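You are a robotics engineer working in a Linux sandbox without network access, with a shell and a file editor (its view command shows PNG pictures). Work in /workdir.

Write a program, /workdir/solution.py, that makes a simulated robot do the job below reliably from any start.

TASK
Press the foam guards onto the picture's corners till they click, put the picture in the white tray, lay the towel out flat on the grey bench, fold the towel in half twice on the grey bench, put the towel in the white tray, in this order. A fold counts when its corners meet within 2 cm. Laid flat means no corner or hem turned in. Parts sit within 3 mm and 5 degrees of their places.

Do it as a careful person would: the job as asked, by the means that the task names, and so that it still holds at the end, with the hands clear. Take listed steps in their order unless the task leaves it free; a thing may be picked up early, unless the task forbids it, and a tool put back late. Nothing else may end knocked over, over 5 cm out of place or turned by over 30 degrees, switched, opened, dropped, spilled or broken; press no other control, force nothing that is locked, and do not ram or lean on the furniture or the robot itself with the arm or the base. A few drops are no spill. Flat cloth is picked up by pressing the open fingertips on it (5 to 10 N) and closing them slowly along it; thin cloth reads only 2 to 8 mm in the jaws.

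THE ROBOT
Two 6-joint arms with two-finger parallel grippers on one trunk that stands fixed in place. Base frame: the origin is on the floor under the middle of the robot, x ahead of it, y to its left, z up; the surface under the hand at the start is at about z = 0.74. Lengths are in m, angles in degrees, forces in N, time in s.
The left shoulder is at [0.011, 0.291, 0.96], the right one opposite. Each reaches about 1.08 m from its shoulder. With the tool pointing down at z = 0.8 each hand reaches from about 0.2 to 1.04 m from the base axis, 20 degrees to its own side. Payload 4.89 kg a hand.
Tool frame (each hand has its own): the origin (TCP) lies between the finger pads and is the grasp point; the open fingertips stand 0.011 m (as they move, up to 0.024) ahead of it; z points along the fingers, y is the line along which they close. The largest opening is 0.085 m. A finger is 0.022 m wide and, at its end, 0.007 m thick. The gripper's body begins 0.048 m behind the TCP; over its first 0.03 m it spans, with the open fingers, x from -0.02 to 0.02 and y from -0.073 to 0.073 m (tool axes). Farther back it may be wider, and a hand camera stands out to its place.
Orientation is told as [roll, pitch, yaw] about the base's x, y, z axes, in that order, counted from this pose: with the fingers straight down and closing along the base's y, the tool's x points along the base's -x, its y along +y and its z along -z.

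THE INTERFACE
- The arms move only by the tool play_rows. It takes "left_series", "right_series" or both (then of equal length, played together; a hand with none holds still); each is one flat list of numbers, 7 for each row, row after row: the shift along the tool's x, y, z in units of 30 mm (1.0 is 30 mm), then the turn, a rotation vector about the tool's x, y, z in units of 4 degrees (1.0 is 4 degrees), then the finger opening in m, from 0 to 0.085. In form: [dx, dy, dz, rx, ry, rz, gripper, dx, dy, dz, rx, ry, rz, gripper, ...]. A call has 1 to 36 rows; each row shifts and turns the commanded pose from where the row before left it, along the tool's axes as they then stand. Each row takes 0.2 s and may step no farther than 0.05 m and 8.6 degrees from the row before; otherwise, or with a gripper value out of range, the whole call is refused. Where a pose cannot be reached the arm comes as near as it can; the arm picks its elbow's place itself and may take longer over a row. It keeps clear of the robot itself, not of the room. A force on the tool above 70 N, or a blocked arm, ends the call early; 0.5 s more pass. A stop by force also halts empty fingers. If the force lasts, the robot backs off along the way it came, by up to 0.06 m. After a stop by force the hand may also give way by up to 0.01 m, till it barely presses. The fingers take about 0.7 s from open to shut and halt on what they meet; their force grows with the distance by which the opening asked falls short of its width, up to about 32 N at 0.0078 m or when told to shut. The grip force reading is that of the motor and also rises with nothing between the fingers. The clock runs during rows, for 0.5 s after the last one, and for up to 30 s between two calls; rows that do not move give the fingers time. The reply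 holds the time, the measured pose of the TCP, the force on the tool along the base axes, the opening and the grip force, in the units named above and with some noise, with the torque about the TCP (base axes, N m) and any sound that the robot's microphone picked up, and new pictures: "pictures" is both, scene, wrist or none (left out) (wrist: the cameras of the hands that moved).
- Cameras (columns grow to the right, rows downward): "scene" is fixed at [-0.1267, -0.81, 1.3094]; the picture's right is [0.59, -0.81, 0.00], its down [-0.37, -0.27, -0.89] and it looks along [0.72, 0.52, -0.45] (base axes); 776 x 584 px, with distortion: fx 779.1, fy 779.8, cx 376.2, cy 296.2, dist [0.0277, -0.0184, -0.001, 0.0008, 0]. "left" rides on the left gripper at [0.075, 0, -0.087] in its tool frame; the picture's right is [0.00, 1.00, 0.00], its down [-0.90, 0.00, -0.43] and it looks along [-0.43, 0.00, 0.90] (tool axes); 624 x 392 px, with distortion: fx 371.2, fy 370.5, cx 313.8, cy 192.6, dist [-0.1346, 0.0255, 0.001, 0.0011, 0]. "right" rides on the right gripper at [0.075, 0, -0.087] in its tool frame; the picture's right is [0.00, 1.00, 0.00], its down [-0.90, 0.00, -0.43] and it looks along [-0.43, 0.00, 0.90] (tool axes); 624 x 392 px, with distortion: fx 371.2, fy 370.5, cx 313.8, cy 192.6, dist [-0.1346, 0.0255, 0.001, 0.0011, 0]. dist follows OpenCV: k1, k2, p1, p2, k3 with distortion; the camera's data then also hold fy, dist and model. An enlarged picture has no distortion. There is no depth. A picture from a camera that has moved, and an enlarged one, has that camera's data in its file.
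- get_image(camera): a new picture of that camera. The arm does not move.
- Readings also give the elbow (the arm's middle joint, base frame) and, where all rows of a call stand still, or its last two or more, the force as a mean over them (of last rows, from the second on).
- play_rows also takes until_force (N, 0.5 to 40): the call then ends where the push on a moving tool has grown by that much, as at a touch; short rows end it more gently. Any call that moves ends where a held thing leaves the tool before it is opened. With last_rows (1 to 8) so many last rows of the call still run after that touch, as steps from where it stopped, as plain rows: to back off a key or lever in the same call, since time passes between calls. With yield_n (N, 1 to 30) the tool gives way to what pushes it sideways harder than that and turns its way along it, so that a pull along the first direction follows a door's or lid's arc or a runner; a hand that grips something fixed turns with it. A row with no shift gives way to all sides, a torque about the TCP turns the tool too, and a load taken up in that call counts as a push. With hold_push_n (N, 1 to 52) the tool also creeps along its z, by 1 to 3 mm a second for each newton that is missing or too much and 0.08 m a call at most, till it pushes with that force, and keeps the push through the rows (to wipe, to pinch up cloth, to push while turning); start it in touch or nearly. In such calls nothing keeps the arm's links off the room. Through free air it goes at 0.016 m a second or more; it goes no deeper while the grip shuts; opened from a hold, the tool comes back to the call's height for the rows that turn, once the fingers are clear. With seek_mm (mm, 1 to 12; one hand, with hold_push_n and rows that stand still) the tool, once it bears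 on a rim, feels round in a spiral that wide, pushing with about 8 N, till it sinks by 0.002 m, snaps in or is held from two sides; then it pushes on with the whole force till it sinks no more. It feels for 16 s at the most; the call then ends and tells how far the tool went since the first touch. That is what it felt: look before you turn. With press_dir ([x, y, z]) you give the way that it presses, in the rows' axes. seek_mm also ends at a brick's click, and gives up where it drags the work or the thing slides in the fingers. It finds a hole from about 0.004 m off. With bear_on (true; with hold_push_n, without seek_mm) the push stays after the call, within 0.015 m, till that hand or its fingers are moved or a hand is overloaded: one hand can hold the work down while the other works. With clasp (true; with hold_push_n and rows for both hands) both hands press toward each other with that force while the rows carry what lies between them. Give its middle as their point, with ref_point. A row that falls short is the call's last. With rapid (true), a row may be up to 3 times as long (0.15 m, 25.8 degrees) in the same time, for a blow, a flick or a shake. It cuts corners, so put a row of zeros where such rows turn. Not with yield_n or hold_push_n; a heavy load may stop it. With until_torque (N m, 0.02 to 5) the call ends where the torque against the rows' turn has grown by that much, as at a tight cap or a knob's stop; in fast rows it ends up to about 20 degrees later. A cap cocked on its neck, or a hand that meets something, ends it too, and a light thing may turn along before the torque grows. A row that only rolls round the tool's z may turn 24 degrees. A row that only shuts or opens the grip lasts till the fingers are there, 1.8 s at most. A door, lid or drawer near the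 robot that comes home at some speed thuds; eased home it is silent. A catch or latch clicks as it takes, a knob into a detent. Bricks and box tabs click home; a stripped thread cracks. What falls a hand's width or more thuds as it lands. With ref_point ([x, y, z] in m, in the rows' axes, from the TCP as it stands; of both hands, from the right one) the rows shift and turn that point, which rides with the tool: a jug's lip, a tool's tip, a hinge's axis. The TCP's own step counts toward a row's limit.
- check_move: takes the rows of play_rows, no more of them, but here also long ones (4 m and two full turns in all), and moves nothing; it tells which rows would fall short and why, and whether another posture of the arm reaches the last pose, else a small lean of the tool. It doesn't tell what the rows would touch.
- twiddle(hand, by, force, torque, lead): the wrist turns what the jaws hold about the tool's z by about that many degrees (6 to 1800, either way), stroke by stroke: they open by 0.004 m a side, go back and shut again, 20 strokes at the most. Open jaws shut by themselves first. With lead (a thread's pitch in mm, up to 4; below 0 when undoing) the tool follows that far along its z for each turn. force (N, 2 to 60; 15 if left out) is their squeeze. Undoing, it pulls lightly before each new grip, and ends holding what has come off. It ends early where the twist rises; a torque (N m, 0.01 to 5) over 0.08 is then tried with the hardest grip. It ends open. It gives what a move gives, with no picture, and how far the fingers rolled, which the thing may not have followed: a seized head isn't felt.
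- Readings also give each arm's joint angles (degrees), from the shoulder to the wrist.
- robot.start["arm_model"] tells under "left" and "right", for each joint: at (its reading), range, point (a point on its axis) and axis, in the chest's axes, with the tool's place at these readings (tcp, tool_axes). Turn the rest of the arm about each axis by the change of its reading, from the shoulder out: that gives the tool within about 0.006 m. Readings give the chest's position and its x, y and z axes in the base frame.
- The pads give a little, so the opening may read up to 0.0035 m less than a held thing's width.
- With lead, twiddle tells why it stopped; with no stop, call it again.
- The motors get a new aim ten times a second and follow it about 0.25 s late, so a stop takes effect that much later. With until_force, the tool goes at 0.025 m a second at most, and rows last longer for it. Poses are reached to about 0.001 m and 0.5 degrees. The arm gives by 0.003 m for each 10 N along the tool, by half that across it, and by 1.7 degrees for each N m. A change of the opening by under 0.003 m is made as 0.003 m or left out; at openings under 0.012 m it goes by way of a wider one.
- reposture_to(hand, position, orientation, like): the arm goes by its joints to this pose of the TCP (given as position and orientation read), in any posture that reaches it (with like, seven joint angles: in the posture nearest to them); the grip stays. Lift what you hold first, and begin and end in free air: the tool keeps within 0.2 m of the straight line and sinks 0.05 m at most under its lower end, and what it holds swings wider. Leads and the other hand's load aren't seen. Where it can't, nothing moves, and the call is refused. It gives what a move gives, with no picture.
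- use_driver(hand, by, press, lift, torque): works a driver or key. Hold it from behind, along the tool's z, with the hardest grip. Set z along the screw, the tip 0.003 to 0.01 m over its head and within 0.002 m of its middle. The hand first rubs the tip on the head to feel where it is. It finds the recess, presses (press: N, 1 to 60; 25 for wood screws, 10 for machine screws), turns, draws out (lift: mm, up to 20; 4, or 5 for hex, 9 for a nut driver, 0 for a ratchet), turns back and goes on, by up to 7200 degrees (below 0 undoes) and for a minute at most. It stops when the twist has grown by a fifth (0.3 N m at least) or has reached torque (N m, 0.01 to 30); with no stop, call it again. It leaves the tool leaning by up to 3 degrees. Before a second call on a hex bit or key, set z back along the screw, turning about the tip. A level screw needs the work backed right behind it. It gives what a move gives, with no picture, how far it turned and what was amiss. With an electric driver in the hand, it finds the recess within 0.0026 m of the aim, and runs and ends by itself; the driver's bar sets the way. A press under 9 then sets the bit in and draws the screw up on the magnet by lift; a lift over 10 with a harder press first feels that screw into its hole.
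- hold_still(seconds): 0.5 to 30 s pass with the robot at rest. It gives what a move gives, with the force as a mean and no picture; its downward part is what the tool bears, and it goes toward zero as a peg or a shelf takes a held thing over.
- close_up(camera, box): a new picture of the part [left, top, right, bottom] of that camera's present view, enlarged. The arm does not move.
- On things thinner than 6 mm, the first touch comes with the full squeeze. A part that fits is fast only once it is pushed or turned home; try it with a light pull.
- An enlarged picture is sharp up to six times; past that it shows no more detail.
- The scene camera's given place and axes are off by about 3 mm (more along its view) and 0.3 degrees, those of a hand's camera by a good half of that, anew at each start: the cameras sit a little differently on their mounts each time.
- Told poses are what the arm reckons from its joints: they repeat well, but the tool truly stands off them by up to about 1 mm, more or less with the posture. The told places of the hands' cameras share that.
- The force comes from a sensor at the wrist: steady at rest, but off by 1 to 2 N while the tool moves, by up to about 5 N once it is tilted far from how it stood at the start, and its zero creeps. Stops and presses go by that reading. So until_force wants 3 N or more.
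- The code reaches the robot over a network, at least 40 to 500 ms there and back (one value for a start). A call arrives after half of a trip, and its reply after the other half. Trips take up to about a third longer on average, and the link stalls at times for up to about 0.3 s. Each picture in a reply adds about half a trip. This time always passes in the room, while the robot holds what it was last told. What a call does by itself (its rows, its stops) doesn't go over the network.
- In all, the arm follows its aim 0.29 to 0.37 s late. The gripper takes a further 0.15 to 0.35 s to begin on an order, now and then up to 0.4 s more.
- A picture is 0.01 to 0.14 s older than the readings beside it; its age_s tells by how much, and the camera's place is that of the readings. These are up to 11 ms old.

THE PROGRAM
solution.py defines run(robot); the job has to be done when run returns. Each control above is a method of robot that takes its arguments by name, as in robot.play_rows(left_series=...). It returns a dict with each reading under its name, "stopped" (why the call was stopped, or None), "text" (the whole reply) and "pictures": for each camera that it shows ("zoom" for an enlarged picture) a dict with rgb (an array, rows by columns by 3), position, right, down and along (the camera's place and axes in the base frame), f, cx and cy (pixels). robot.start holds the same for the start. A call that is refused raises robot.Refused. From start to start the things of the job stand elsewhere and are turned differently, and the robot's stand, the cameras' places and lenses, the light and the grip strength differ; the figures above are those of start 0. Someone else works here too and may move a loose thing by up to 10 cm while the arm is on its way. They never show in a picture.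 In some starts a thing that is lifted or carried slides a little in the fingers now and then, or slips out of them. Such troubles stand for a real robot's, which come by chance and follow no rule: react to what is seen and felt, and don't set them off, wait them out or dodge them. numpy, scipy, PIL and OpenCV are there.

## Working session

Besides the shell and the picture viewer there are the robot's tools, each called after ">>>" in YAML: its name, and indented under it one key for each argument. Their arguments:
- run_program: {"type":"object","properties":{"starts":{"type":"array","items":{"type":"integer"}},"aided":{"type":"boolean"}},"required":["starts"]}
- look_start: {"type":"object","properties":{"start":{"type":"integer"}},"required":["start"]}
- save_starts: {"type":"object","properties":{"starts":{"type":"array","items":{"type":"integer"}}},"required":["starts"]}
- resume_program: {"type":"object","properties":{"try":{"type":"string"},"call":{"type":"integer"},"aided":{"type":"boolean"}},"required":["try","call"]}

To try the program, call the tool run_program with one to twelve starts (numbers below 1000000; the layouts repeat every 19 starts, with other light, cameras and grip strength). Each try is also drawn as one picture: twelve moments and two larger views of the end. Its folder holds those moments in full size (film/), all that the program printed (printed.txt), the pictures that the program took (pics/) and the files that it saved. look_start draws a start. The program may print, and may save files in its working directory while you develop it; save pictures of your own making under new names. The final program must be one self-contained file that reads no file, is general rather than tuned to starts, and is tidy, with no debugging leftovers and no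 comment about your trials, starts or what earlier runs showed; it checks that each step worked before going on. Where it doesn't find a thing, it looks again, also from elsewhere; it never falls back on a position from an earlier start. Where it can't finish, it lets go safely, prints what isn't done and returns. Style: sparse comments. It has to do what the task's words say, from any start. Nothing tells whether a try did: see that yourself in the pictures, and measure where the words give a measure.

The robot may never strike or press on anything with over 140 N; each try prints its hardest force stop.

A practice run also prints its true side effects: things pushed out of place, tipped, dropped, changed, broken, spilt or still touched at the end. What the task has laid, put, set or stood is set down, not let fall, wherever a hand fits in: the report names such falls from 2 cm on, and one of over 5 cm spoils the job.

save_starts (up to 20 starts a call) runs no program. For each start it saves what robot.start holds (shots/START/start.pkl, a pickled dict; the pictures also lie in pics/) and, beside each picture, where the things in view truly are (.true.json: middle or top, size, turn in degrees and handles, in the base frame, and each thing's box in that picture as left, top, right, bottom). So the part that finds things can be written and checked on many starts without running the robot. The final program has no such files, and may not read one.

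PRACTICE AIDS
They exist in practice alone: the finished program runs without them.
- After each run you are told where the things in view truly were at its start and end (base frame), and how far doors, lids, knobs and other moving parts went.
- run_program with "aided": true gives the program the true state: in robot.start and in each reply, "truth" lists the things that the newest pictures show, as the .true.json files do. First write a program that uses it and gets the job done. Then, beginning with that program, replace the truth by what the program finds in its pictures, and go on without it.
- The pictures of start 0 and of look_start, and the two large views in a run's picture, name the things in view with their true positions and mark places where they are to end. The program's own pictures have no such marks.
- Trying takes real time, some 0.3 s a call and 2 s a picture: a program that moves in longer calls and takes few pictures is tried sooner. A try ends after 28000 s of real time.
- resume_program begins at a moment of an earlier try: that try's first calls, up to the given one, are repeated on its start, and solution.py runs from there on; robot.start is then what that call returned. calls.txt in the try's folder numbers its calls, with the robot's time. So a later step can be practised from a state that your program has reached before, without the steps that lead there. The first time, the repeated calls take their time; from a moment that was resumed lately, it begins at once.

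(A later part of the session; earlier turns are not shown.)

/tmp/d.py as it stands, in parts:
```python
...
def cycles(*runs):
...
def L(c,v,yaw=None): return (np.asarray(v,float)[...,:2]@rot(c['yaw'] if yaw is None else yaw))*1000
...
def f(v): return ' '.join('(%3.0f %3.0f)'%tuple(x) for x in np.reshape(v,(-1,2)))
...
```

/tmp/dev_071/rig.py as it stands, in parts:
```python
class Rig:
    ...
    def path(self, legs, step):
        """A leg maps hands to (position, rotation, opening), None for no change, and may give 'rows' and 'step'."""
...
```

View /workdir/pics/m.png

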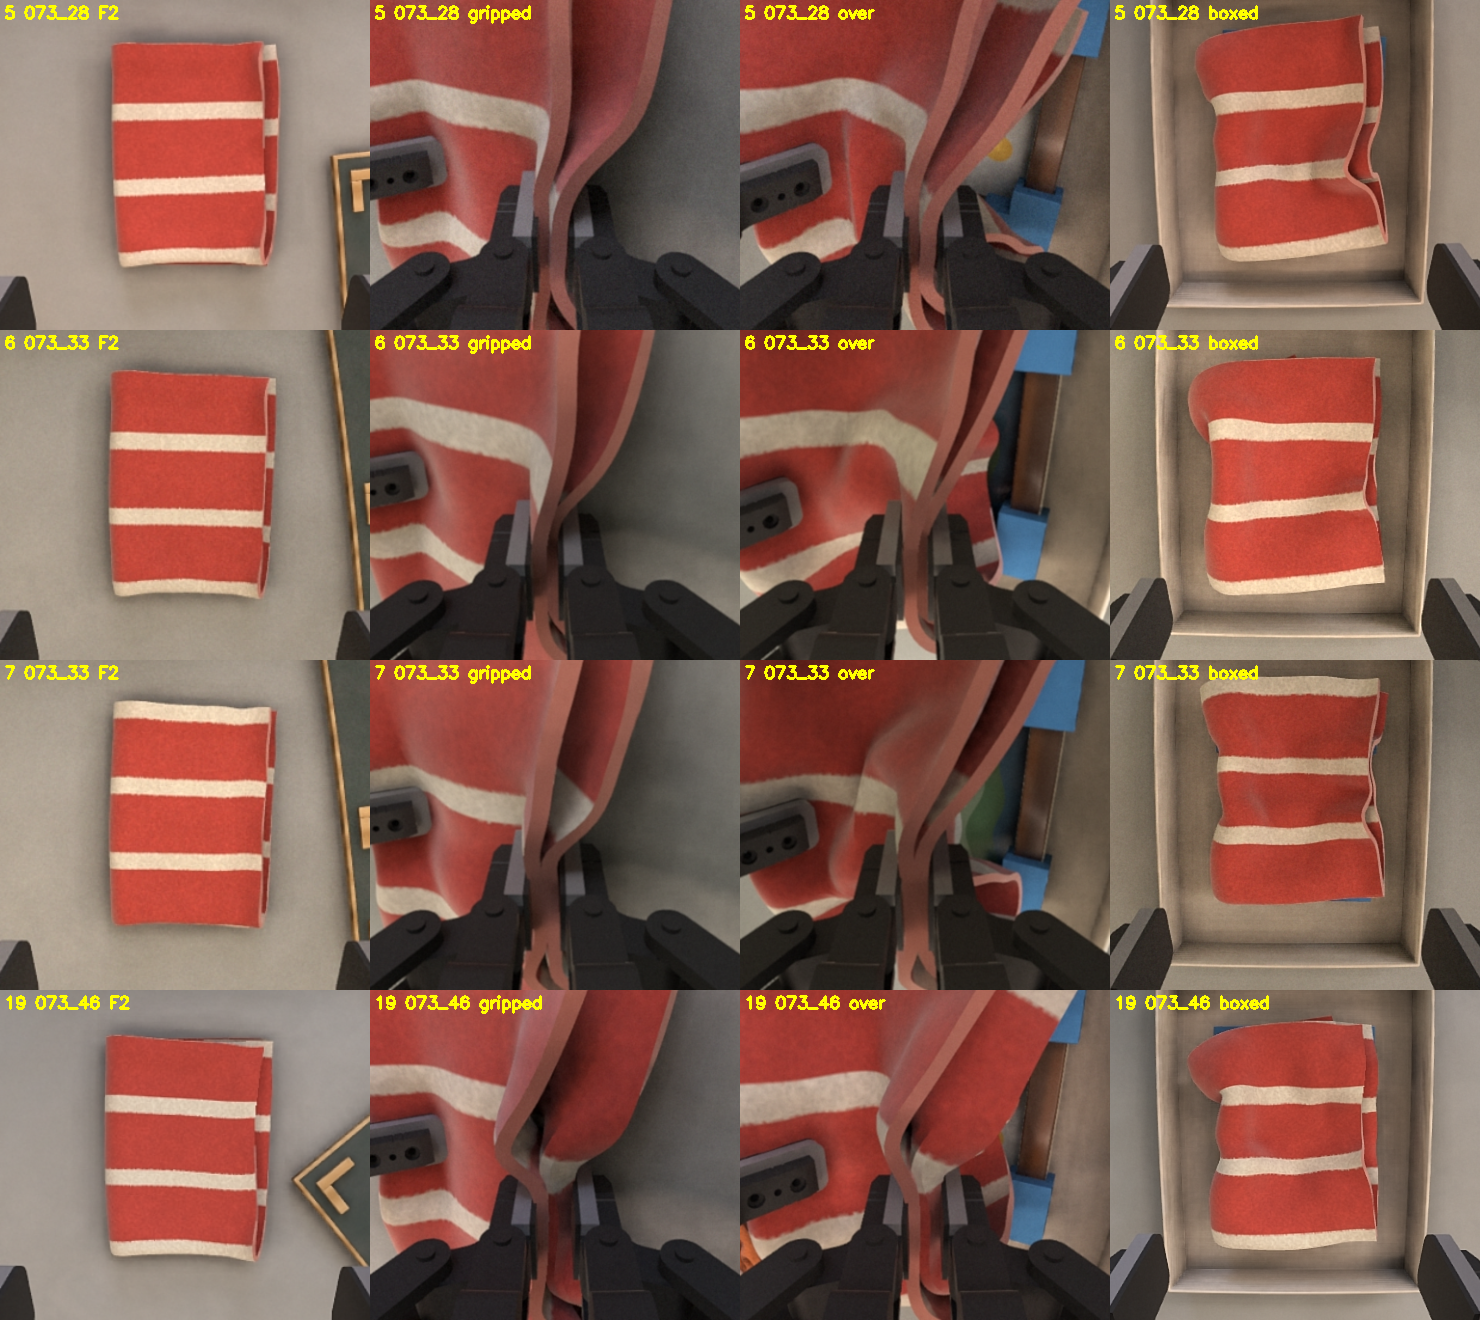

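```bash
cd /workdir; cat > /tmp/d3.py <<'E'
import sys; sys.path.insert(0,'/tmp')
from d import *
for c in cycles(*sys.argv[1:]):
    if 'F1left' not in c: continue
    s=c['name'].ljust(7)+c['flat']['hem'][0]
    C=c['F1left']['C']; F=c['flat']
    for h,lo,up,k in (('left',0,1,3),('right',3,2,0)):
        n=c['F1'+h]; s+=' | O'+f(L(c,n['outline'][k]-C[lo]))+' drag'+f(L(c,C[lo]-F['corners'][k]))
        s+=' none' if n['upper'] is None else ' up'+f(L(c,n['upper']-C[up]))+' lo'+f(L(c,n['lower']-C[lo]))
    if 'F2' in c:
        n=c['F2']; s+=' || mv'+f(L(c,n['C'][0]-C[0]))+' O'+f(L(c,n['outline'][3]-n['C'][0]))+' up'+f(L(c,n['upper']-n['C'][3]))+' #%d'%n['pic']
    print(s)
E
python3 /tmp/d3.py 073 | sed 's/( */(/g; s/  */ /g'
```

```text
073_22 c | O(27 3) drag(-9 1) up(2 4) lo(27 -2) | O(4 -2) drag(-4 0) up(2 -2) lo(4 -2)
073_22 r | O(3 -0) drag(-4 1) up(2 -1) lo(3 -1) | O(-1 8) drag(-8 3) up(4 -3) lo(4 8) || mv(3 2) O(1 15) up(3 -3) #175
073_22 r | O(1 -1) drag(-3 3) up(2 2) lo(1 -3) | O(5 -2) drag(-8 5) up(0 -5) lo(5 -2) || mv(2 0) O(-6 9) up(2 -3) #278
073_22 c | O(12 4) drag(-9 -1) up(2 3) lo(12 1) | O(4 2) drag(-3 2) up(4 -1) lo(4 2) || mv(-3 -2) O(3 9) up(2 -1) #458
073_28 c | O(0 -4) drag(-4 3) up(2 2) lo(0 -4) | O(2 -2) drag(-5 3) up(-2 -2) lo(2 -2) || mv(-0 3) O(-4 -2) up(-1 -0) #118
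073_28 c | O(-0 -2) drag(-2 3) up(2 0) lo(-0 -3) | O(5 0) drag(-6 6) up(1 -3) lo(5 0) || mv(1 3) O(-10 9) up(2 2) #191
073_28 c | O(-3 -5) drag(-2 5) up(1 1) lo(-3 -5) | O(-2 1) drag(-4 5) up(0 -0) lo(0 1) || mv(2 5) O(-5 4) up(0 0) #374
073_33 c | O(-3 -4) drag(-8 0) up(-1 2) lo(4 -4) | O(-0 2) drag(-4 -1) up(-1 0) lo(-0 2) || mv(1 0) O(-1 9) up(1 -0) #115
073_33 c | O(-5 -2) drag(-18 -3) up(-3 -25) lo(14 -2) | O(-2 -0) drag(-4 -2) up(-1 -2) lo(0 -0)
073_33 r | O(-2 -0) drag(-4 2) up(0 1) lo(-0 -2) | O(1 1) drag(-5 -0) up(-6 1) lo(1 1) || mv(2 4) O(-6 2) up(0 1) #247
073_33 r | O(-2 -1) drag(-4 2) up(-3 -5) lo(-0 -1) | O(-1 2) drag(-7 -3) up(-3 -4) lo(3 2) || mv(2 3) O(-6 3) up(1 -0) #309
073_38 c | O(-5 -1) drag(-7 1) up(1 7) lo(3 -1) | O(1 1) drag(-4 -2) up(1 3) lo(1 1) || mv(0 2) O(-5 10) up(-0 2) #138
073_38 r | O(2 1) drag(-6 0) up(-3 1) lo(2 -0) | O(1 2) drag(-2 -4) up(-3 -2) lo(1 2) || mv(1 -1) O(6 15) up(-0 -3) #248
073_38 c | O(4 4) drag(-6 -5) up(1 2) lo(4 4) | O(2 3) drag(3 -7) up(-3 -2) lo(2 3)
073_40 c | O(-3 -6) drag(-5 3) up(-0 2) lo(1 -6) | O(1 -1) drag(3 -3) up(-2 -5) lo(1 -1)
073_40 r | O(-3 -10) drag(0 2) up(-1 -9) lo(-3 -10) | O(-4 0) drag(-3 1) up(-3 -3) lo(-1 0) || mv(0 2) O(3 3) up(1 -3) #247
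073_40 r | O(2 -3) drag(-3 4) up(0 0) lo(2 -4) | O(-2 1) drag(-7 -0) up(-10 -2) lo(3 1) || mv(1 -1) O(-2 -1) up(-4 2) #334
073_42 c | O(5 0) drag(-12 -0) up(1 3) lo(8 0) | O(-3 -1) drag(-1 0) up(1 -3) lo(-3 -1) || mv(0 -1) O(4 3) up(-2 1) #151
073_42 c | O(5 2) drag(-9 -0) up(3 1) lo(5 0) | O(-15 21) drag(2 -4) up(-1 23) lo(-6 21) || mv(0 0) O(3 21) up(1 -1) #225
073_42 r | O(1 -5) drag(-2 4) up(-1 1) lo(1 -5) | O(-4 0) drag(1 -4) up(-0 -5) lo(-4 0) || mv(2 4) O(-1 3) up(1 -4) #336
073_45 c | O(-2 -1) drag(-8 -1) up(1 3) lo(4 -1) | O(-0 1) drag(-3 -2) up(1 2) lo(-0 1) || mv(-1 0) O(2 10) up(1 0) #125
073_45 c | O(2 3) drag(-6 -2) up(-3 2) lo(2 2) | O(-3 0) drag(3 -2) up(0 -1) lo(-3 0) || mv(2 -0) O(5 16) up(-3 -3) #210
073_45 r | O(-1 -0) drag(-3 0) up(-3 4) lo(-1 -0) | O(2 2) drag(-2 -3) up(-3 -1) lo(2 2) || mv(0 5) O(-4 10) up(-4 -7) #285
073_46 c | O(4 -3) drag(-11 0) up(-1 2) lo(7 -3) | O(-3 -0) drag(1 -3) up(-0 -2) lo(-3 -0) || mv(1 1) O(8 5) up(1 -8) #151
073_46 r | O(4 -3) drag(-3 4) up(-1 -2) lo(4 -4) | O(-3 2) drag(-4 -0) up(-2 -4) lo(-0 2) || mv(-1 -2) O(4 15) up(-1 -7) #300
073_49 c | O(4 -2) drag(-4 2) up(0 2) lo(4 -2) | O(-3 -1) drag(-5 -1) up(-4 -6) lo(1 -1) || mv(2 2) O(0 11) up(-3 -8) #155
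073_49 c | O(-2 -2) drag(-6 3) up(3 2) lo(2 -3) | O(-2 -2) drag(-4 1) up(-2 -5) lo(-0 -2) || mv(-2 -4) O(7 -1) up(0 -7) #217
073_54 c | O(2 -1) drag(-4 4) up(1 -0) lo(2 -4) | O(4 -2) drag(-7 5) up(1 -2) lo(4 -2) || mv(0 -2) O(-4 7) up(3 -2) #139
073_54 r | O(3 1) drag(-9 1) up(0 -1) lo(5 -1) | O(-0 1) drag(-6 1) up(-0 -4) lo(2 1) || mv(1 3) O(2 -4) up(0 -0) #214
073_54 c | O(2 2) drag(-4 0) up(1 -0) lo(2 -0) | O(1 -1) drag(-3 -1) up(-2 -6) lo(1 -1) || mv(1 -1) O(-2 6) up(3 4) #326
```

```bash
cd /workdir; ls; ls dev; wc -l dev/*.py; cat dev/build.sh dev/lab.sh
```

```text
__pycache__
dev
pics
runs
shots
solution.py
start0
base.py
build.sh
cam.py
cloth.py
data.py
debug.py
e1.py
e10.py
e11.py
e12.py
e13.py
e14.py
e15.py
e16.py
e17.py
e18.py
e19.py
e2.py
e20.py
e21.py
e22.py
e23.py
e24.py
e25.py
e26.py
e27.py
e28.py
e29.py
e3.py
e30.py
e31.py
e32.py
e33.py
e34.py
e35.py
e36.py
e37.py
e38.py
e39.py
e4.py
e40.py
e41.py
e5.py
e6.py
e7.py
e8.py
e9.py
exp.py
fake.py
kcheck.py
kin.py
lab.py
lab.sh
layouts.py
main.py
mont.py
rig.py
rigid.py
scout.py
see.py
soft.py
things.py
util.py
var.sh
    60 dev/base.py
    39 dev/cam.py
   139 dev/cloth.py
    34 dev/data.py
    52 dev/debug.py
    30 dev/e1.py
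    89 dev/e10.py
    30 dev/e11.py
    11 dev/e12.py
    38 dev/e13.py
    35 dev/e14.py
    36 dev/e15.py
    17 dev/e16.py
     5 dev/e17.py
    17 dev/e18.py
    15 dev/e19.py
    19 dev/e2.py
    28 dev/e20.py
    11 dev/e21.py
    38 dev/e22.py
    41 dev/e23.py
    42 dev/e24.py
    15 dev/e25.py
    39 dev/e26.py
    23 dev/e27.py
    48 dev/e28.py
    20 dev/e29.py
    33 dev/e3.py
    53 dev/e30.py
    23 dev/e31.py
    40 dev/e32.py
    46 dev/e33.py
    29 dev/e34.py
    48 dev/e35.py
    18 dev/e36.py
    28 dev/e37.py
    47 dev/e38.py
    47 dev/e39.py
     6 dev/e4.py
    25 dev/e40.py
    14 dev/e41.py
    35 dev/e5.py
    23 dev/e6.py
    34 dev/e7.py
    44 dev/e8.py
    82 dev/e9.py
    43 dev/exp.py
    33 dev/fake.py
    21 dev/kcheck.py
    60 dev/kin.py
    76 dev/lab.py
    25 dev/layouts.py
    14 dev/main.py
    13 dev/mont.py
   118 dev/rig.py
   442 dev/rigid.py
    56 dev/scout.py
   187 dev/see.py
   317 dev/soft.py
    78 dev/things.py
    11 dev/util.py
  3140 total
#!/bin/bash
# build.sh [final]
cd /workdir/dev
parts="base kin rig see things cloth scout rigid soft main"
python3 - "$1" $parts <<'P'
import sys,os,re
final=sys.argv[1]=='final'; out=[]
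for p in sys.argv[2:]:
    if os.path.exists(p+'.py'): out.append(open(p+'.py').read().strip('\n'))
    if p=='base' and not final: out.append(open('debug.py').read().strip('\n'))
s='\n\n\n'.join(out)+'\n'
if final: s=''.join(l for l in s.splitlines(True) if not l.rstrip().endswith('#D'))
open('/workdir/solution.py','w').write(s)
P
python3 -m py_compile /workdir/solution.py && wc -l /workdir/solution.py
#!/bin/bash
cd /workdir/dev; for p in base debug kin rig see things cloth scout rigid soft $*; do cat $p.py; echo; echo; done > ../solution.py; python3 -m py_compile ../solution.py
```

```bash
cd /workdir; cat dev/soft.py
```

```text
TIP = 0.0235
FOLDED = (0.207, 0.148)
SETTING = ((0, 0.86, 25, 0.0), (0, 0.795, 25, 0.0), (0.006, 0.776, 25, 0.0))
LEAVING = ((0.022, 0.778, 25, 0.045), (0.032, 0.794, 25, 0.045), (0.045, 0.86, 25, 0.045))


def tip_at(p, R, grip=None):
    """The tool pose that puts the shut fingertips at p."""
    return np.asarray(p, float) - TIP * R[:, 2], R, grip


def astride(pose, flips, half, wider, z, lean, grip):
    """Both hands' poses at the middles of the folded towel's long sides, their fingertips that far from its axis."""
    left = heading(pose[2] + 90)
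    return {h: tip_at(at(pose, z) + SIDE[h] * (half + wider) * left, tilt(down(pose[2] + flip), -SIDE[h] * left, lean), grip)
            for h, flip in zip(HANDS, flips)}


def hidden_corner(guess, outline, upper, *outward):
    """A lower layer's corner: on the outline where it shows beyond the upper one, else at the guess but no farther out."""
    return outline + sum(n * min((guess - outline) @ n, 0) for n in outward if (outline - upper) @ n < 0.004)


P = dict(nest=0.004, dl=0.036, dr=0.042, squeeze=0.004, x=0.008, wider=0.006)


class Job(Packer):
    """Adds the steps with the towel."""

    def __init__(self, robot):
        super().__init__(robot)
        self.home, self.tray_home, self.clicked = None, None, set()
        absorb(robot.start)  #D

    def tip(self, h):
        return self.pos[h] + TIP * self.rot[h][:, 2]

    def see_towel(self, z=BENCH + 0.005, views=()):
        """Looks until the towel's whole outline has been in sight."""
        views, spot = list(views), self.towel.centre
        elsewhere = iter([(0.55, self.lane), (0.75, self.lane), (0.6, self.lane - 0.25), (0.6, self.lane + 0.2)])
        for n in range(6):
            if n or not views:
                views.append(self.look('right', at(spot, z), 0.42, 0))
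            towel = Cloth(views, (0.6, self.lane), 0.46, z)
            spot = towel.hidden if towel.found else next(elsewhere, None)
            if spot is None or towel.found and n >= 3:
                break
        if not towel.found:
            raise Unfinished('the towel was not found')
        self.towel = towel
        return towel

    def see_lane(self, x, z=BENCH + 0.005):
        """Looks down on the lane with both cameras."""
        self.travel({h: (np.array([x, self.lane + 0.14 * SIDE[h], 1.0]), down(-90 * SIDE[h]), OPEN) for h in HANDS}, pictures='wrist')
        return self.see_towel(z, [self.view(h) for h in HANDS])

    def pinch(self, spots, opening=0.04, top=0.775):
        """Presses the open fingertips on the cloth and shuts them slowly; tells if every hand holds some."""
        self.travel(PARK | {h: tip_at(at(p, top + 0.045), R, opening) for h, (p, R) in spots.items()})
        self.go({h: tip_at(at(p, top), R) for h, (p, R) in spots.items()})
        for h, (p, R) in spots.items():
            self.move(h, tip_at(at(p, BENCH - 0.005), R), until_force=4)
        self.go(*[{h: (None, None, w) for h in spots} for w in (*np.arange(opening - 0.006, 0.011, -0.006), 0.0)], hold_push_n=7)
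        self.go({h: (self.pos[h] + 0.03 * UP,) for h in spots})
        log('pinch', [(self.gap(h), mm(own()[np.linalg.norm(own() - self.tip(h), axis=1).argmin()] - self.tip(h)), int(np.linalg.norm(own() - self.tip(h), axis=1).argmin())) for h in spots])  #D
        return all(self.gap(h) > 0.0015 for h in spots)

    def let_go(self, hands, opening=0.04):
        """Lowers held cloth until it touches, and opens."""
        self.go({h: tip_at(at(self.tip(h), BENCH + 0.02), self.rot[h]) for h in hands}, until_force=4)
        self.go({h: (None, None, opening) for h in hands} | {'rows': 3}, {h: (at(self.pos[h], 0.88),) for h in hands})

    def uncover(self):
        """Draws the towel off the board if it reaches the picture or the guards."""
        for _ in range(3):
            cloth = self.towel.chart.P[cv2.erode(self.towel.mask, disc(0.008, self.towel.chart.res)) > 0]
            inside = -beyond(self.board, BOARD_SIZE, cloth)
            over, free = cloth[inside > -0.008], cloth[inside < -0.045]
            if np.sum(inside > 0.004) < 20 or not len(free):
                return
            spot = free[np.argmin(np.linalg.norm(free - over.mean(0), axis=1))]
            way = unit(at(spot - over.mean(0), 0))
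            log('uncover', len(over), spot.round(3), way.round(2), mm(own()))  #D
            if self.pinch({'left': (spot, down(wrap(bearing(way), 180)))}):
                reach = np.max((spot - over) @ way) - 0.02
                self.move('left', tip_at(at(spot + 0.3 * reach * way, 0.84), self.rot['left']), tip_at(at(spot + reach * way, 0.82), self.rot['left']), step=0.02)
            self.let_go(['left'])
            self.see_towel(BENCH + 0.01)
            log('uncovered', mm(own()), towel_fact())  #D

    def abreast(self, x, z, width, lean=0, grip=None, **pace):
        """Both hands' fingertips side by side over the lane."""
        return {h: tip_at((x, self.lane + SIDE[h] * width / 2, z), tilt(down(0), X, lean), grip) for h in HANDS} | pace

    def edge_grips(self, towel, tried):
        """The two pinches to lift the towel by, and whether its body will hang on the hands' far side."""
        plans = []
        for (cost, first, second), beyond_hands in itertools.product(towel.edges(), (True, False)):
            half = [min((bearing(tip.behind) - bearing(tip.ahead)) % 360 / 2, 28) for tip in (first, second)]
            pinches = [(first.point + 0.027 * turn(UP, half[0]) @ first.ahead, first.ahead),
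                       (second.point + 0.027 * turn(UP, -half[1]) @ second.behind, second.behind)]
            spots = {h: (p, down(bearing(along) + 90 * SIDE[h])) for h, (p, along) in zip(HANDS, pinches[::1 if beyond_hands else -1])}
            swing = abs(wrap(bearing(spots['left'][0] - spots['right'][0]) - 90))
            cost += sum(weight for pair, weight in tried if all(apart(p, q) < 0.045 for (p, _), q in zip(pinches, pair)))
            if swing < 125:
                plans.append((cost + swing / 1000 + 0.03 * (not beyond_hands), spots, beyond_hands, [p for p, _ in pinches]))
        for _, spots, beyond_hands, pair in sorted(plans, key=lambda plan: plan[0]):
            if self.can_pinch(spots):
                tried.append([pair, 0.12])
                log('edge %.2f' % _, beyond_hands, mm(pair), [round(lean_and_yaw(R)[1]) for _, R in spots.values()], 'of', len(plans), 'best %.2f' % min(p[0] for p in plans))  #D
                return spots, beyond_hands
        return None, None

    def can_pinch(self, spots):
        """Whether the fingers clear the tray and the arms have room from there to the middle of the lane."""
        way = {}
        for h, (p, R) in spots.items():
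            yaw = lean_and_yaw(R)[1]
            if beyond(self.tray, TRAY_SIZE, place((*p[:2], yaw), oblong(0.044, 0.11))).min() < 0 or p[0] < self.front:
                return False
            end = self.abreast(self.shelf_free, 1.0, 0.18)[h][0]
            way[h] = [tip_at(at(p, 0.745), R)] + [(at(p, 0.97) * (1 - t) + end * t, down(yaw * (1 - t))) for t in np.linspace(0, 1, 9)]
        return self.room(way) >= -0.005

    @property
    def shelf_free(self):
        """How far out upright hands can be held high."""
        return min(0.6, self.front + SHELF_SETBACK - 0.09)

    def drape(self, toward):
        """Lifts the towel by an edge, draws the edge taut and lays the towel toward the robot or away from it."""
        both, x = self.abreast, self.shelf_free
        self.go({h: (at(self.pos[h], 0.95),) for h in HANDS}, both(x, 1.0, 0.18), both(x, 1.165, 0.18))
        self.go(both(x, 1.165, 0.35), until_force=3)
        width = self.pos['left'][1] - self.pos['right'][1] - 0.003
        log('taut %.3f' % width, [self.gap(h) for h in HANDS])  #D
        if toward:
            swing = [both(x + 0.18, 1.16, width, 55, step=0.03), both(0.92, 1.16, width, 68, step=0.03), both(0.92, 1.16, width, 68, rows=4)]
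            x, short = self.near + 0.01, 0.06
        else:
            swing = [both(self.near - 0.08, 1.165, width, step=0.025), both(self.near - 0.08, 1.165, width, rows=4)]
            x, short = self.near + 0.39, -0.06
        self.go(*swing, both(x + short, 0.79, width, step=0.025), both(x, 0.75, width, step=0.02))
        wide = max(0.33, width + 0.02)
        self.go(both(x, 0.75, width + 0.02, 0, 0.03, rows=3), both(x, 0.746, min(width + 0.04, wide)), both(x, 0.746, wide, step=0.01), both(x, 0.83, wide))

    def lay_flat(self):
        towel, tried = self.see_towel(BENCH + 0.008), []
        for _ in range(14):
            spots, toward = self.edge_grips(towel, tried)
            if spots is None:
                raise Unfinished('the towel shows no two corners to take it by')
            if self.pinch(spots):
                tried[-1][1] = 0.3
                self.drape(toward)
            else:
                self.let_go(HANDS)
            towel = self.see_lane(self.near + 0.22)
            corners = towel.flat()
            if corners is not None and apart(corners.mean(0), (self.near + 0.2, self.lane)) < 0.08:
                return corners, towel.hems(corners)
        raise Unfinished('the towel does not lie flat')

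    def scoop(self, spots, depth, push, lean, layers):
        """Takes an edge: one finger pins the cloth that far in while the other pushes the edge up against it.
        A spot is a point on the edge, the way out across the edge and the upright tool's rotation."""
        wide, pinned = {h: (depth[h] + 0.011) / math.cos(math.radians(lean)) for h in spots}, 0.011 * (layers > 2)

        def pose(h, opening, rise):
            p, out, R = spots[h]
            sin = max(math.sin(math.radians(lean)), pinned / (opening + 0.007))
            R, inner = tilt(R, -out, math.degrees(math.asin(sin))), max(0.002 * layers, (opening + 0.007) * sin)
            return at(p - out * depth[h], BENCH + inner + rise) + (out * math.sqrt(1 - sin ** 2) - UP * sin) * opening / 2 - tip_lead(opening) * R[:, 2], R

        rise = max(0.004, LAYER * layers + 0.002 - max(0.002 * layers, (min(wide.values()) + 0.007) * math.sin(math.radians(lean))))
        self.travel({h: (*pose(h, wide[h], rise + 0.06), wide[h]) for h in spots})
        self.go({h: pose(h, wide[h], rise) for h in spots}, step=0.03)
        narrow = max(0.012, 0.004 * layers)
        count = int((max(wide.values()) - narrow) / 0.004) + 1
        steps = {h: [*np.linspace(wide[h], narrow, count), 0.003 * layers + 0.001] for h in spots}
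        self.go({h: () for h in spots} | {'rows': 6},
                *[{h: (*pose(h, steps[h][k], rise), steps[h][k + 1] if k < count - 1 else 0.0) for h in spots} for k in range(count + 1)],
                hold_push_n=push)
        log('scoop', [(self.gap(h), round(self.tip(h)[2], 4)) for h in spots])  #D
        return all(self.gap(h) > 0.001 for h in spots)

    def carry_over(self, goals, way, peak, end, lean, bite=lambda h: 0):
        """Arches the held edge over to the goals, less what bite tells at the top, and slips the fingers off it."""
        start, R, goals = {h: self.tip(h) for h in goals}, dict(self.rot), dict(goals)
        length = np.mean([apart(start[h], goals[h]) for h in goals])
        note('took', tips=[start[h] for h in HANDS], gaps=[self.gap(h) for h in HANDS])  #D

        def leg(t, z, **pace):
            return {h: tip_at(at(start[h] + (goals[h] - start[h]) * t, z), tilt(R[h], way, -lean * t)) for h in goals} | pace

        self.go(leg(0.03 / length, BENCH + 0.048), leg(0.38, BENCH + peak), leg(0.62, BENCH + peak - 0.005), step=0.022)
        mid = [self.gap(h) for h in HANDS]  #D
        goals = {h: goal - bite(h) * way for h, goal in goals.items()}
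        self.go(leg(1 - 0.025 / length, end + 0.03), leg(1, end, step=0.012), step=0.022)
        self.go({h: () for h in goals}, pictures='wrist')  #D
        note('held', tips=[self.tip(h) for h in HANDS], mid=mid, gaps=[self.gap(h) for h in HANDS])  #D
        self.go({h: (self.pos[h] + 0.006 * way, None, 0.03) for h in goals} | {'rows': 3},
                {h: (self.pos[h] + 0.035 * UP + 0.012 * way,) for h in goals} | {'step': 0.012},
                {h: (at(self.pos[h] + 0.012 * way, 0.9), R[h]) for h in goals})

    def fold_lengthwise(self, corners, hem):
        """Folds the far hem onto the near one; gives the lower and upper corner on each side if they meet."""
        near_right, far_right, far_left, near_left = corners
        note('flat', corners=corners, ids=ids(corners), hem=hem)  #D
        edge, left = unit(far_left - far_right), unit(near_left - near_right)
        out, way = np.cross(edge, UP), np.cross(UP, left)
        spots = {h: (p - SIDE[h] * 0.02 * edge, out, down(bearing(out) - 90 * SIDE[h])) for h, p in zip(HANDS, (far_left, far_right))}
        self.scoop(spots, dict.fromkeys(HANDS, 0.037), 7, 2, 1)
        self.carry_over({'left': near_left - 0.018 * left - 0.029 * way, 'right': near_right + 0.028 * left - 0.029 * way}, way, 0.133, 0.755, 0)
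        towel = self.see_lane(self.near + 0.1, BENCH + 0.008)
        outline, pairs = towel.corners()[0], {}
        for h, k in zip(HANDS, (3, 0)):
            upper = towel.top_corner(outline[k], -way, SIDE[h] * left, hem, BENCH + 0.011)
            pairs[h] = upper if upper is None else (hidden_corner(corners[k] + 0.004 * way, outline[k], upper, way, SIDE[h] * left), upper)
            note('F1' + h, outline=outline, upper=upper, lower=None if upper is None else pairs[h][0])  #D
        log('FOLD1', mm(own()[KNOWN['ids'][1]] - own()[KNOWN['ids'][0]]), mm(own()[KNOWN['ids'][2]] - own()[KNOWN['ids'][3]]), 'seen', [p if p is None else mm(p[1] - p[0]) for p in pairs.values()])  #D
        if all(pair is not None and apart(*pair) < 0.02 for pair in pairs.values()):
            return pairs

    def fold_across(self, pairs, hem):
        """Folds the right side onto the left one; gives the towel's outline if all corners meet."""
        outline = self.towel.corners()[0]
        near_left, near_right = (np.mean(pairs[h], 0) for h in HANDS)
        way = unit(near_left - near_right)
        along = np.cross(way, UP)
        back = {'left': 0.178, 'right': 0.024}
        edge = unit(outline[1] - outline[0])
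        self.scoop({h: (outline[0] + edge * ((near_right - outline[0]) @ along + back[h]), -way, tilt(down(bearing(along)), -along * SIDE[h], 9)) for h in HANDS}, dict.fromkeys(HANDS, 0.033), 8, 9, 2)
        short = {'left': 0.022, 'right': 0.010}
        self.carry_over({h: near_left + along * (back[h] + 0.001) - short[h] * way for h in HANDS}, way, 0.098, 0.764, 39,
                        lambda h: 0.012 * ramp(self.gap(h), 0.0048, 0.006) * (h == 'right'))
        self.towel.centre = near_left + 0.1 * along - 0.07 * way
        towel = self.see_towel(BENCH + 0.012)
        outline = towel.corners()[0]
        upper = towel.top_corner(outline[3], along, way, hem, BENCH + 0.023)
        note('F2', outline=outline, upper=upper, near_left=near_left, near_right=near_right, area=towel.area)  #D
        log('FOLD2', *rel(bearing(along)), 'seen', upper if upper is None else mm(upper - pairs['left'][0]), towel_fact())  #D
        if upper is not None and apart(upper, near_left) < 0.025:
            return outline

    def plan_carry(self, pose, half):
        """The least slide of the tray after which both hands reach into it, and which way round each hand is held."""
        plans = []
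        for flips in itertools.product((0, 180), repeat=2):
            def margin(pose, steps):
                legs = [astride(pose, flips, half, *step) for step in steps]
                return self.room({h: [leg[h] for leg in legs] for h in HANDS})

            start = margin(pose, ((0.02, 0.745, 12, 0), (0, 0.745, 33, 0), SETTING[0]))
            for shift in np.arange(0, 0.3, 0.01):
                end = margin(self.nest() + shift * Y, SETTING + LEAVING)
                plans.append((shift + 0.03 * (shift > 0) - 30 * min(start, end - 0.008, 0) + 1e-5 * sum(flips), shift, flips))
                if end >= 0.008:
                    break
        log('carry plan', min(plans))  #D
        return min(plans)[1:]

    def nest(self):
        """The folded towel's pose in the tray."""
        yaw = wrap(self.tray[2] + 90, 180)
        return at(self.tray - P['nest'] * heading(yaw), yaw)

    def box_towel(self, outline):
        """Carries the folded towel level between both hands and lays it on the picture."""
        near_right, far_right, far_left, near_left = outline
        pose = at(outline.mean(0), bearing(far_left + far_right - near_left - near_right))
        left = heading(pose[2] + 90)
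        self.locate_tray()
        shift, flips = self.plan_carry(pose, 0.035)
        if shift:
            self.slide_tray(self.tray + shift * Y)
        middles = {'left': (near_left + far_left) / 2, 'right': (near_right + far_right) / 2}
        spots = {h: (middles[h] - P['x'] * heading(pose[2]), SIDE[h] * left, down(pose[2] + flip)) for h, flip in zip(HANDS, flips)}
        self.scoop(spots, {'left': P['dl'], 'right': P['dr']}, 8, 12, 4)
        self.go({h: () for h in HANDS}, pictures='wrist')  #D
        tips = [self.tip(h) for h in HANDS]
        pose, half = at(np.mean(tips, 0), pose[2]), (tips[0] - tips[1]) @ left / 2 - P['squeeze']
        note('gripped', tips=tips, gaps=[self.gap(h) for h in HANDS], pose=pose)  #D
        goal = self.nest() - P['x'] * heading(self.nest()[2])
        self.go(astride(pose, flips, half, 0, 0.77, 33, 0.0), astride(pose, flips, half, *SETTING[0]), step=0.015)
        self.go(*[astride(pose + t * (goal - pose), flips, half, *SETTING[0]) for t in np.linspace(0, 1, 5)[1:]], {h: () for h in HANDS}, step=0.025, pictures='wrist')
        note('over', gaps=[self.gap(h) for h in HANDS], goal=goal)  #D
        self.go(*[astride(goal, flips, half, *step) for step in SETTING[1:]], {h: () for h in HANDS}, step=0.012)
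        forces = [self.force(h) for h in HANDS]  #D
        self.go(*[astride(goal, flips, half, *step) | {'rows': 4} for step in LEAVING], step=0.012)
        self.travel({'left': (*PARK['left'], OPEN)})
        view = self.look('right', at(self.tray, 0.78), 0.32, goal[2])
        note('boxed', goal=goal, forces=forces, **P)  #D
        log('BOXED', *rel(goal[2]), 'c', mm(local(goal, own()[KNOWN['ids'][0]])), np.round(forces).tolist(), towel_fact())  #D
        return view

    def unbox(self, view):
        """Draws the towel out of the tray onto the lane by its top layer."""
        h = 'right'
        for inset in (0.03, 0.045, 0.06):
            towel = Cloth([view], self.tray, 0.25, TRAY_RIM)
            if not towel.found:
                return
            corner = towel.corners()[0][3]
            spot = corner + inset * math.sqrt(2) * unit(towel.centre - corner)
            if self.pinch({h: (spot, down(self.nest()[2]))}, top=0.825):
                x = self.shelf_free
                self.move(h, (at(self.pos[h], 1.0),), tip_at((x, self.lane - 0.1, 1.22), down(0)), tip_at((x, self.lane + 0.12, 1.22), down(0)),
                          tip_at((x, self.lane + 0.15, 1.05), down(0)), tip_at((x, self.lane - 0.1, 0.8), down(0)), step=0.03)
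                self.let_go([h])
                self.towel.centre = np.array([x, self.lane, BENCH])
                return
            self.move(h, (None, None, 0.04), (at(self.pos[h], 0.88),))
            view = self.look(h, at(self.tray, 0.78), 0.32)
        raise Unfinished('the towel could not be taken out of the tray again')
```

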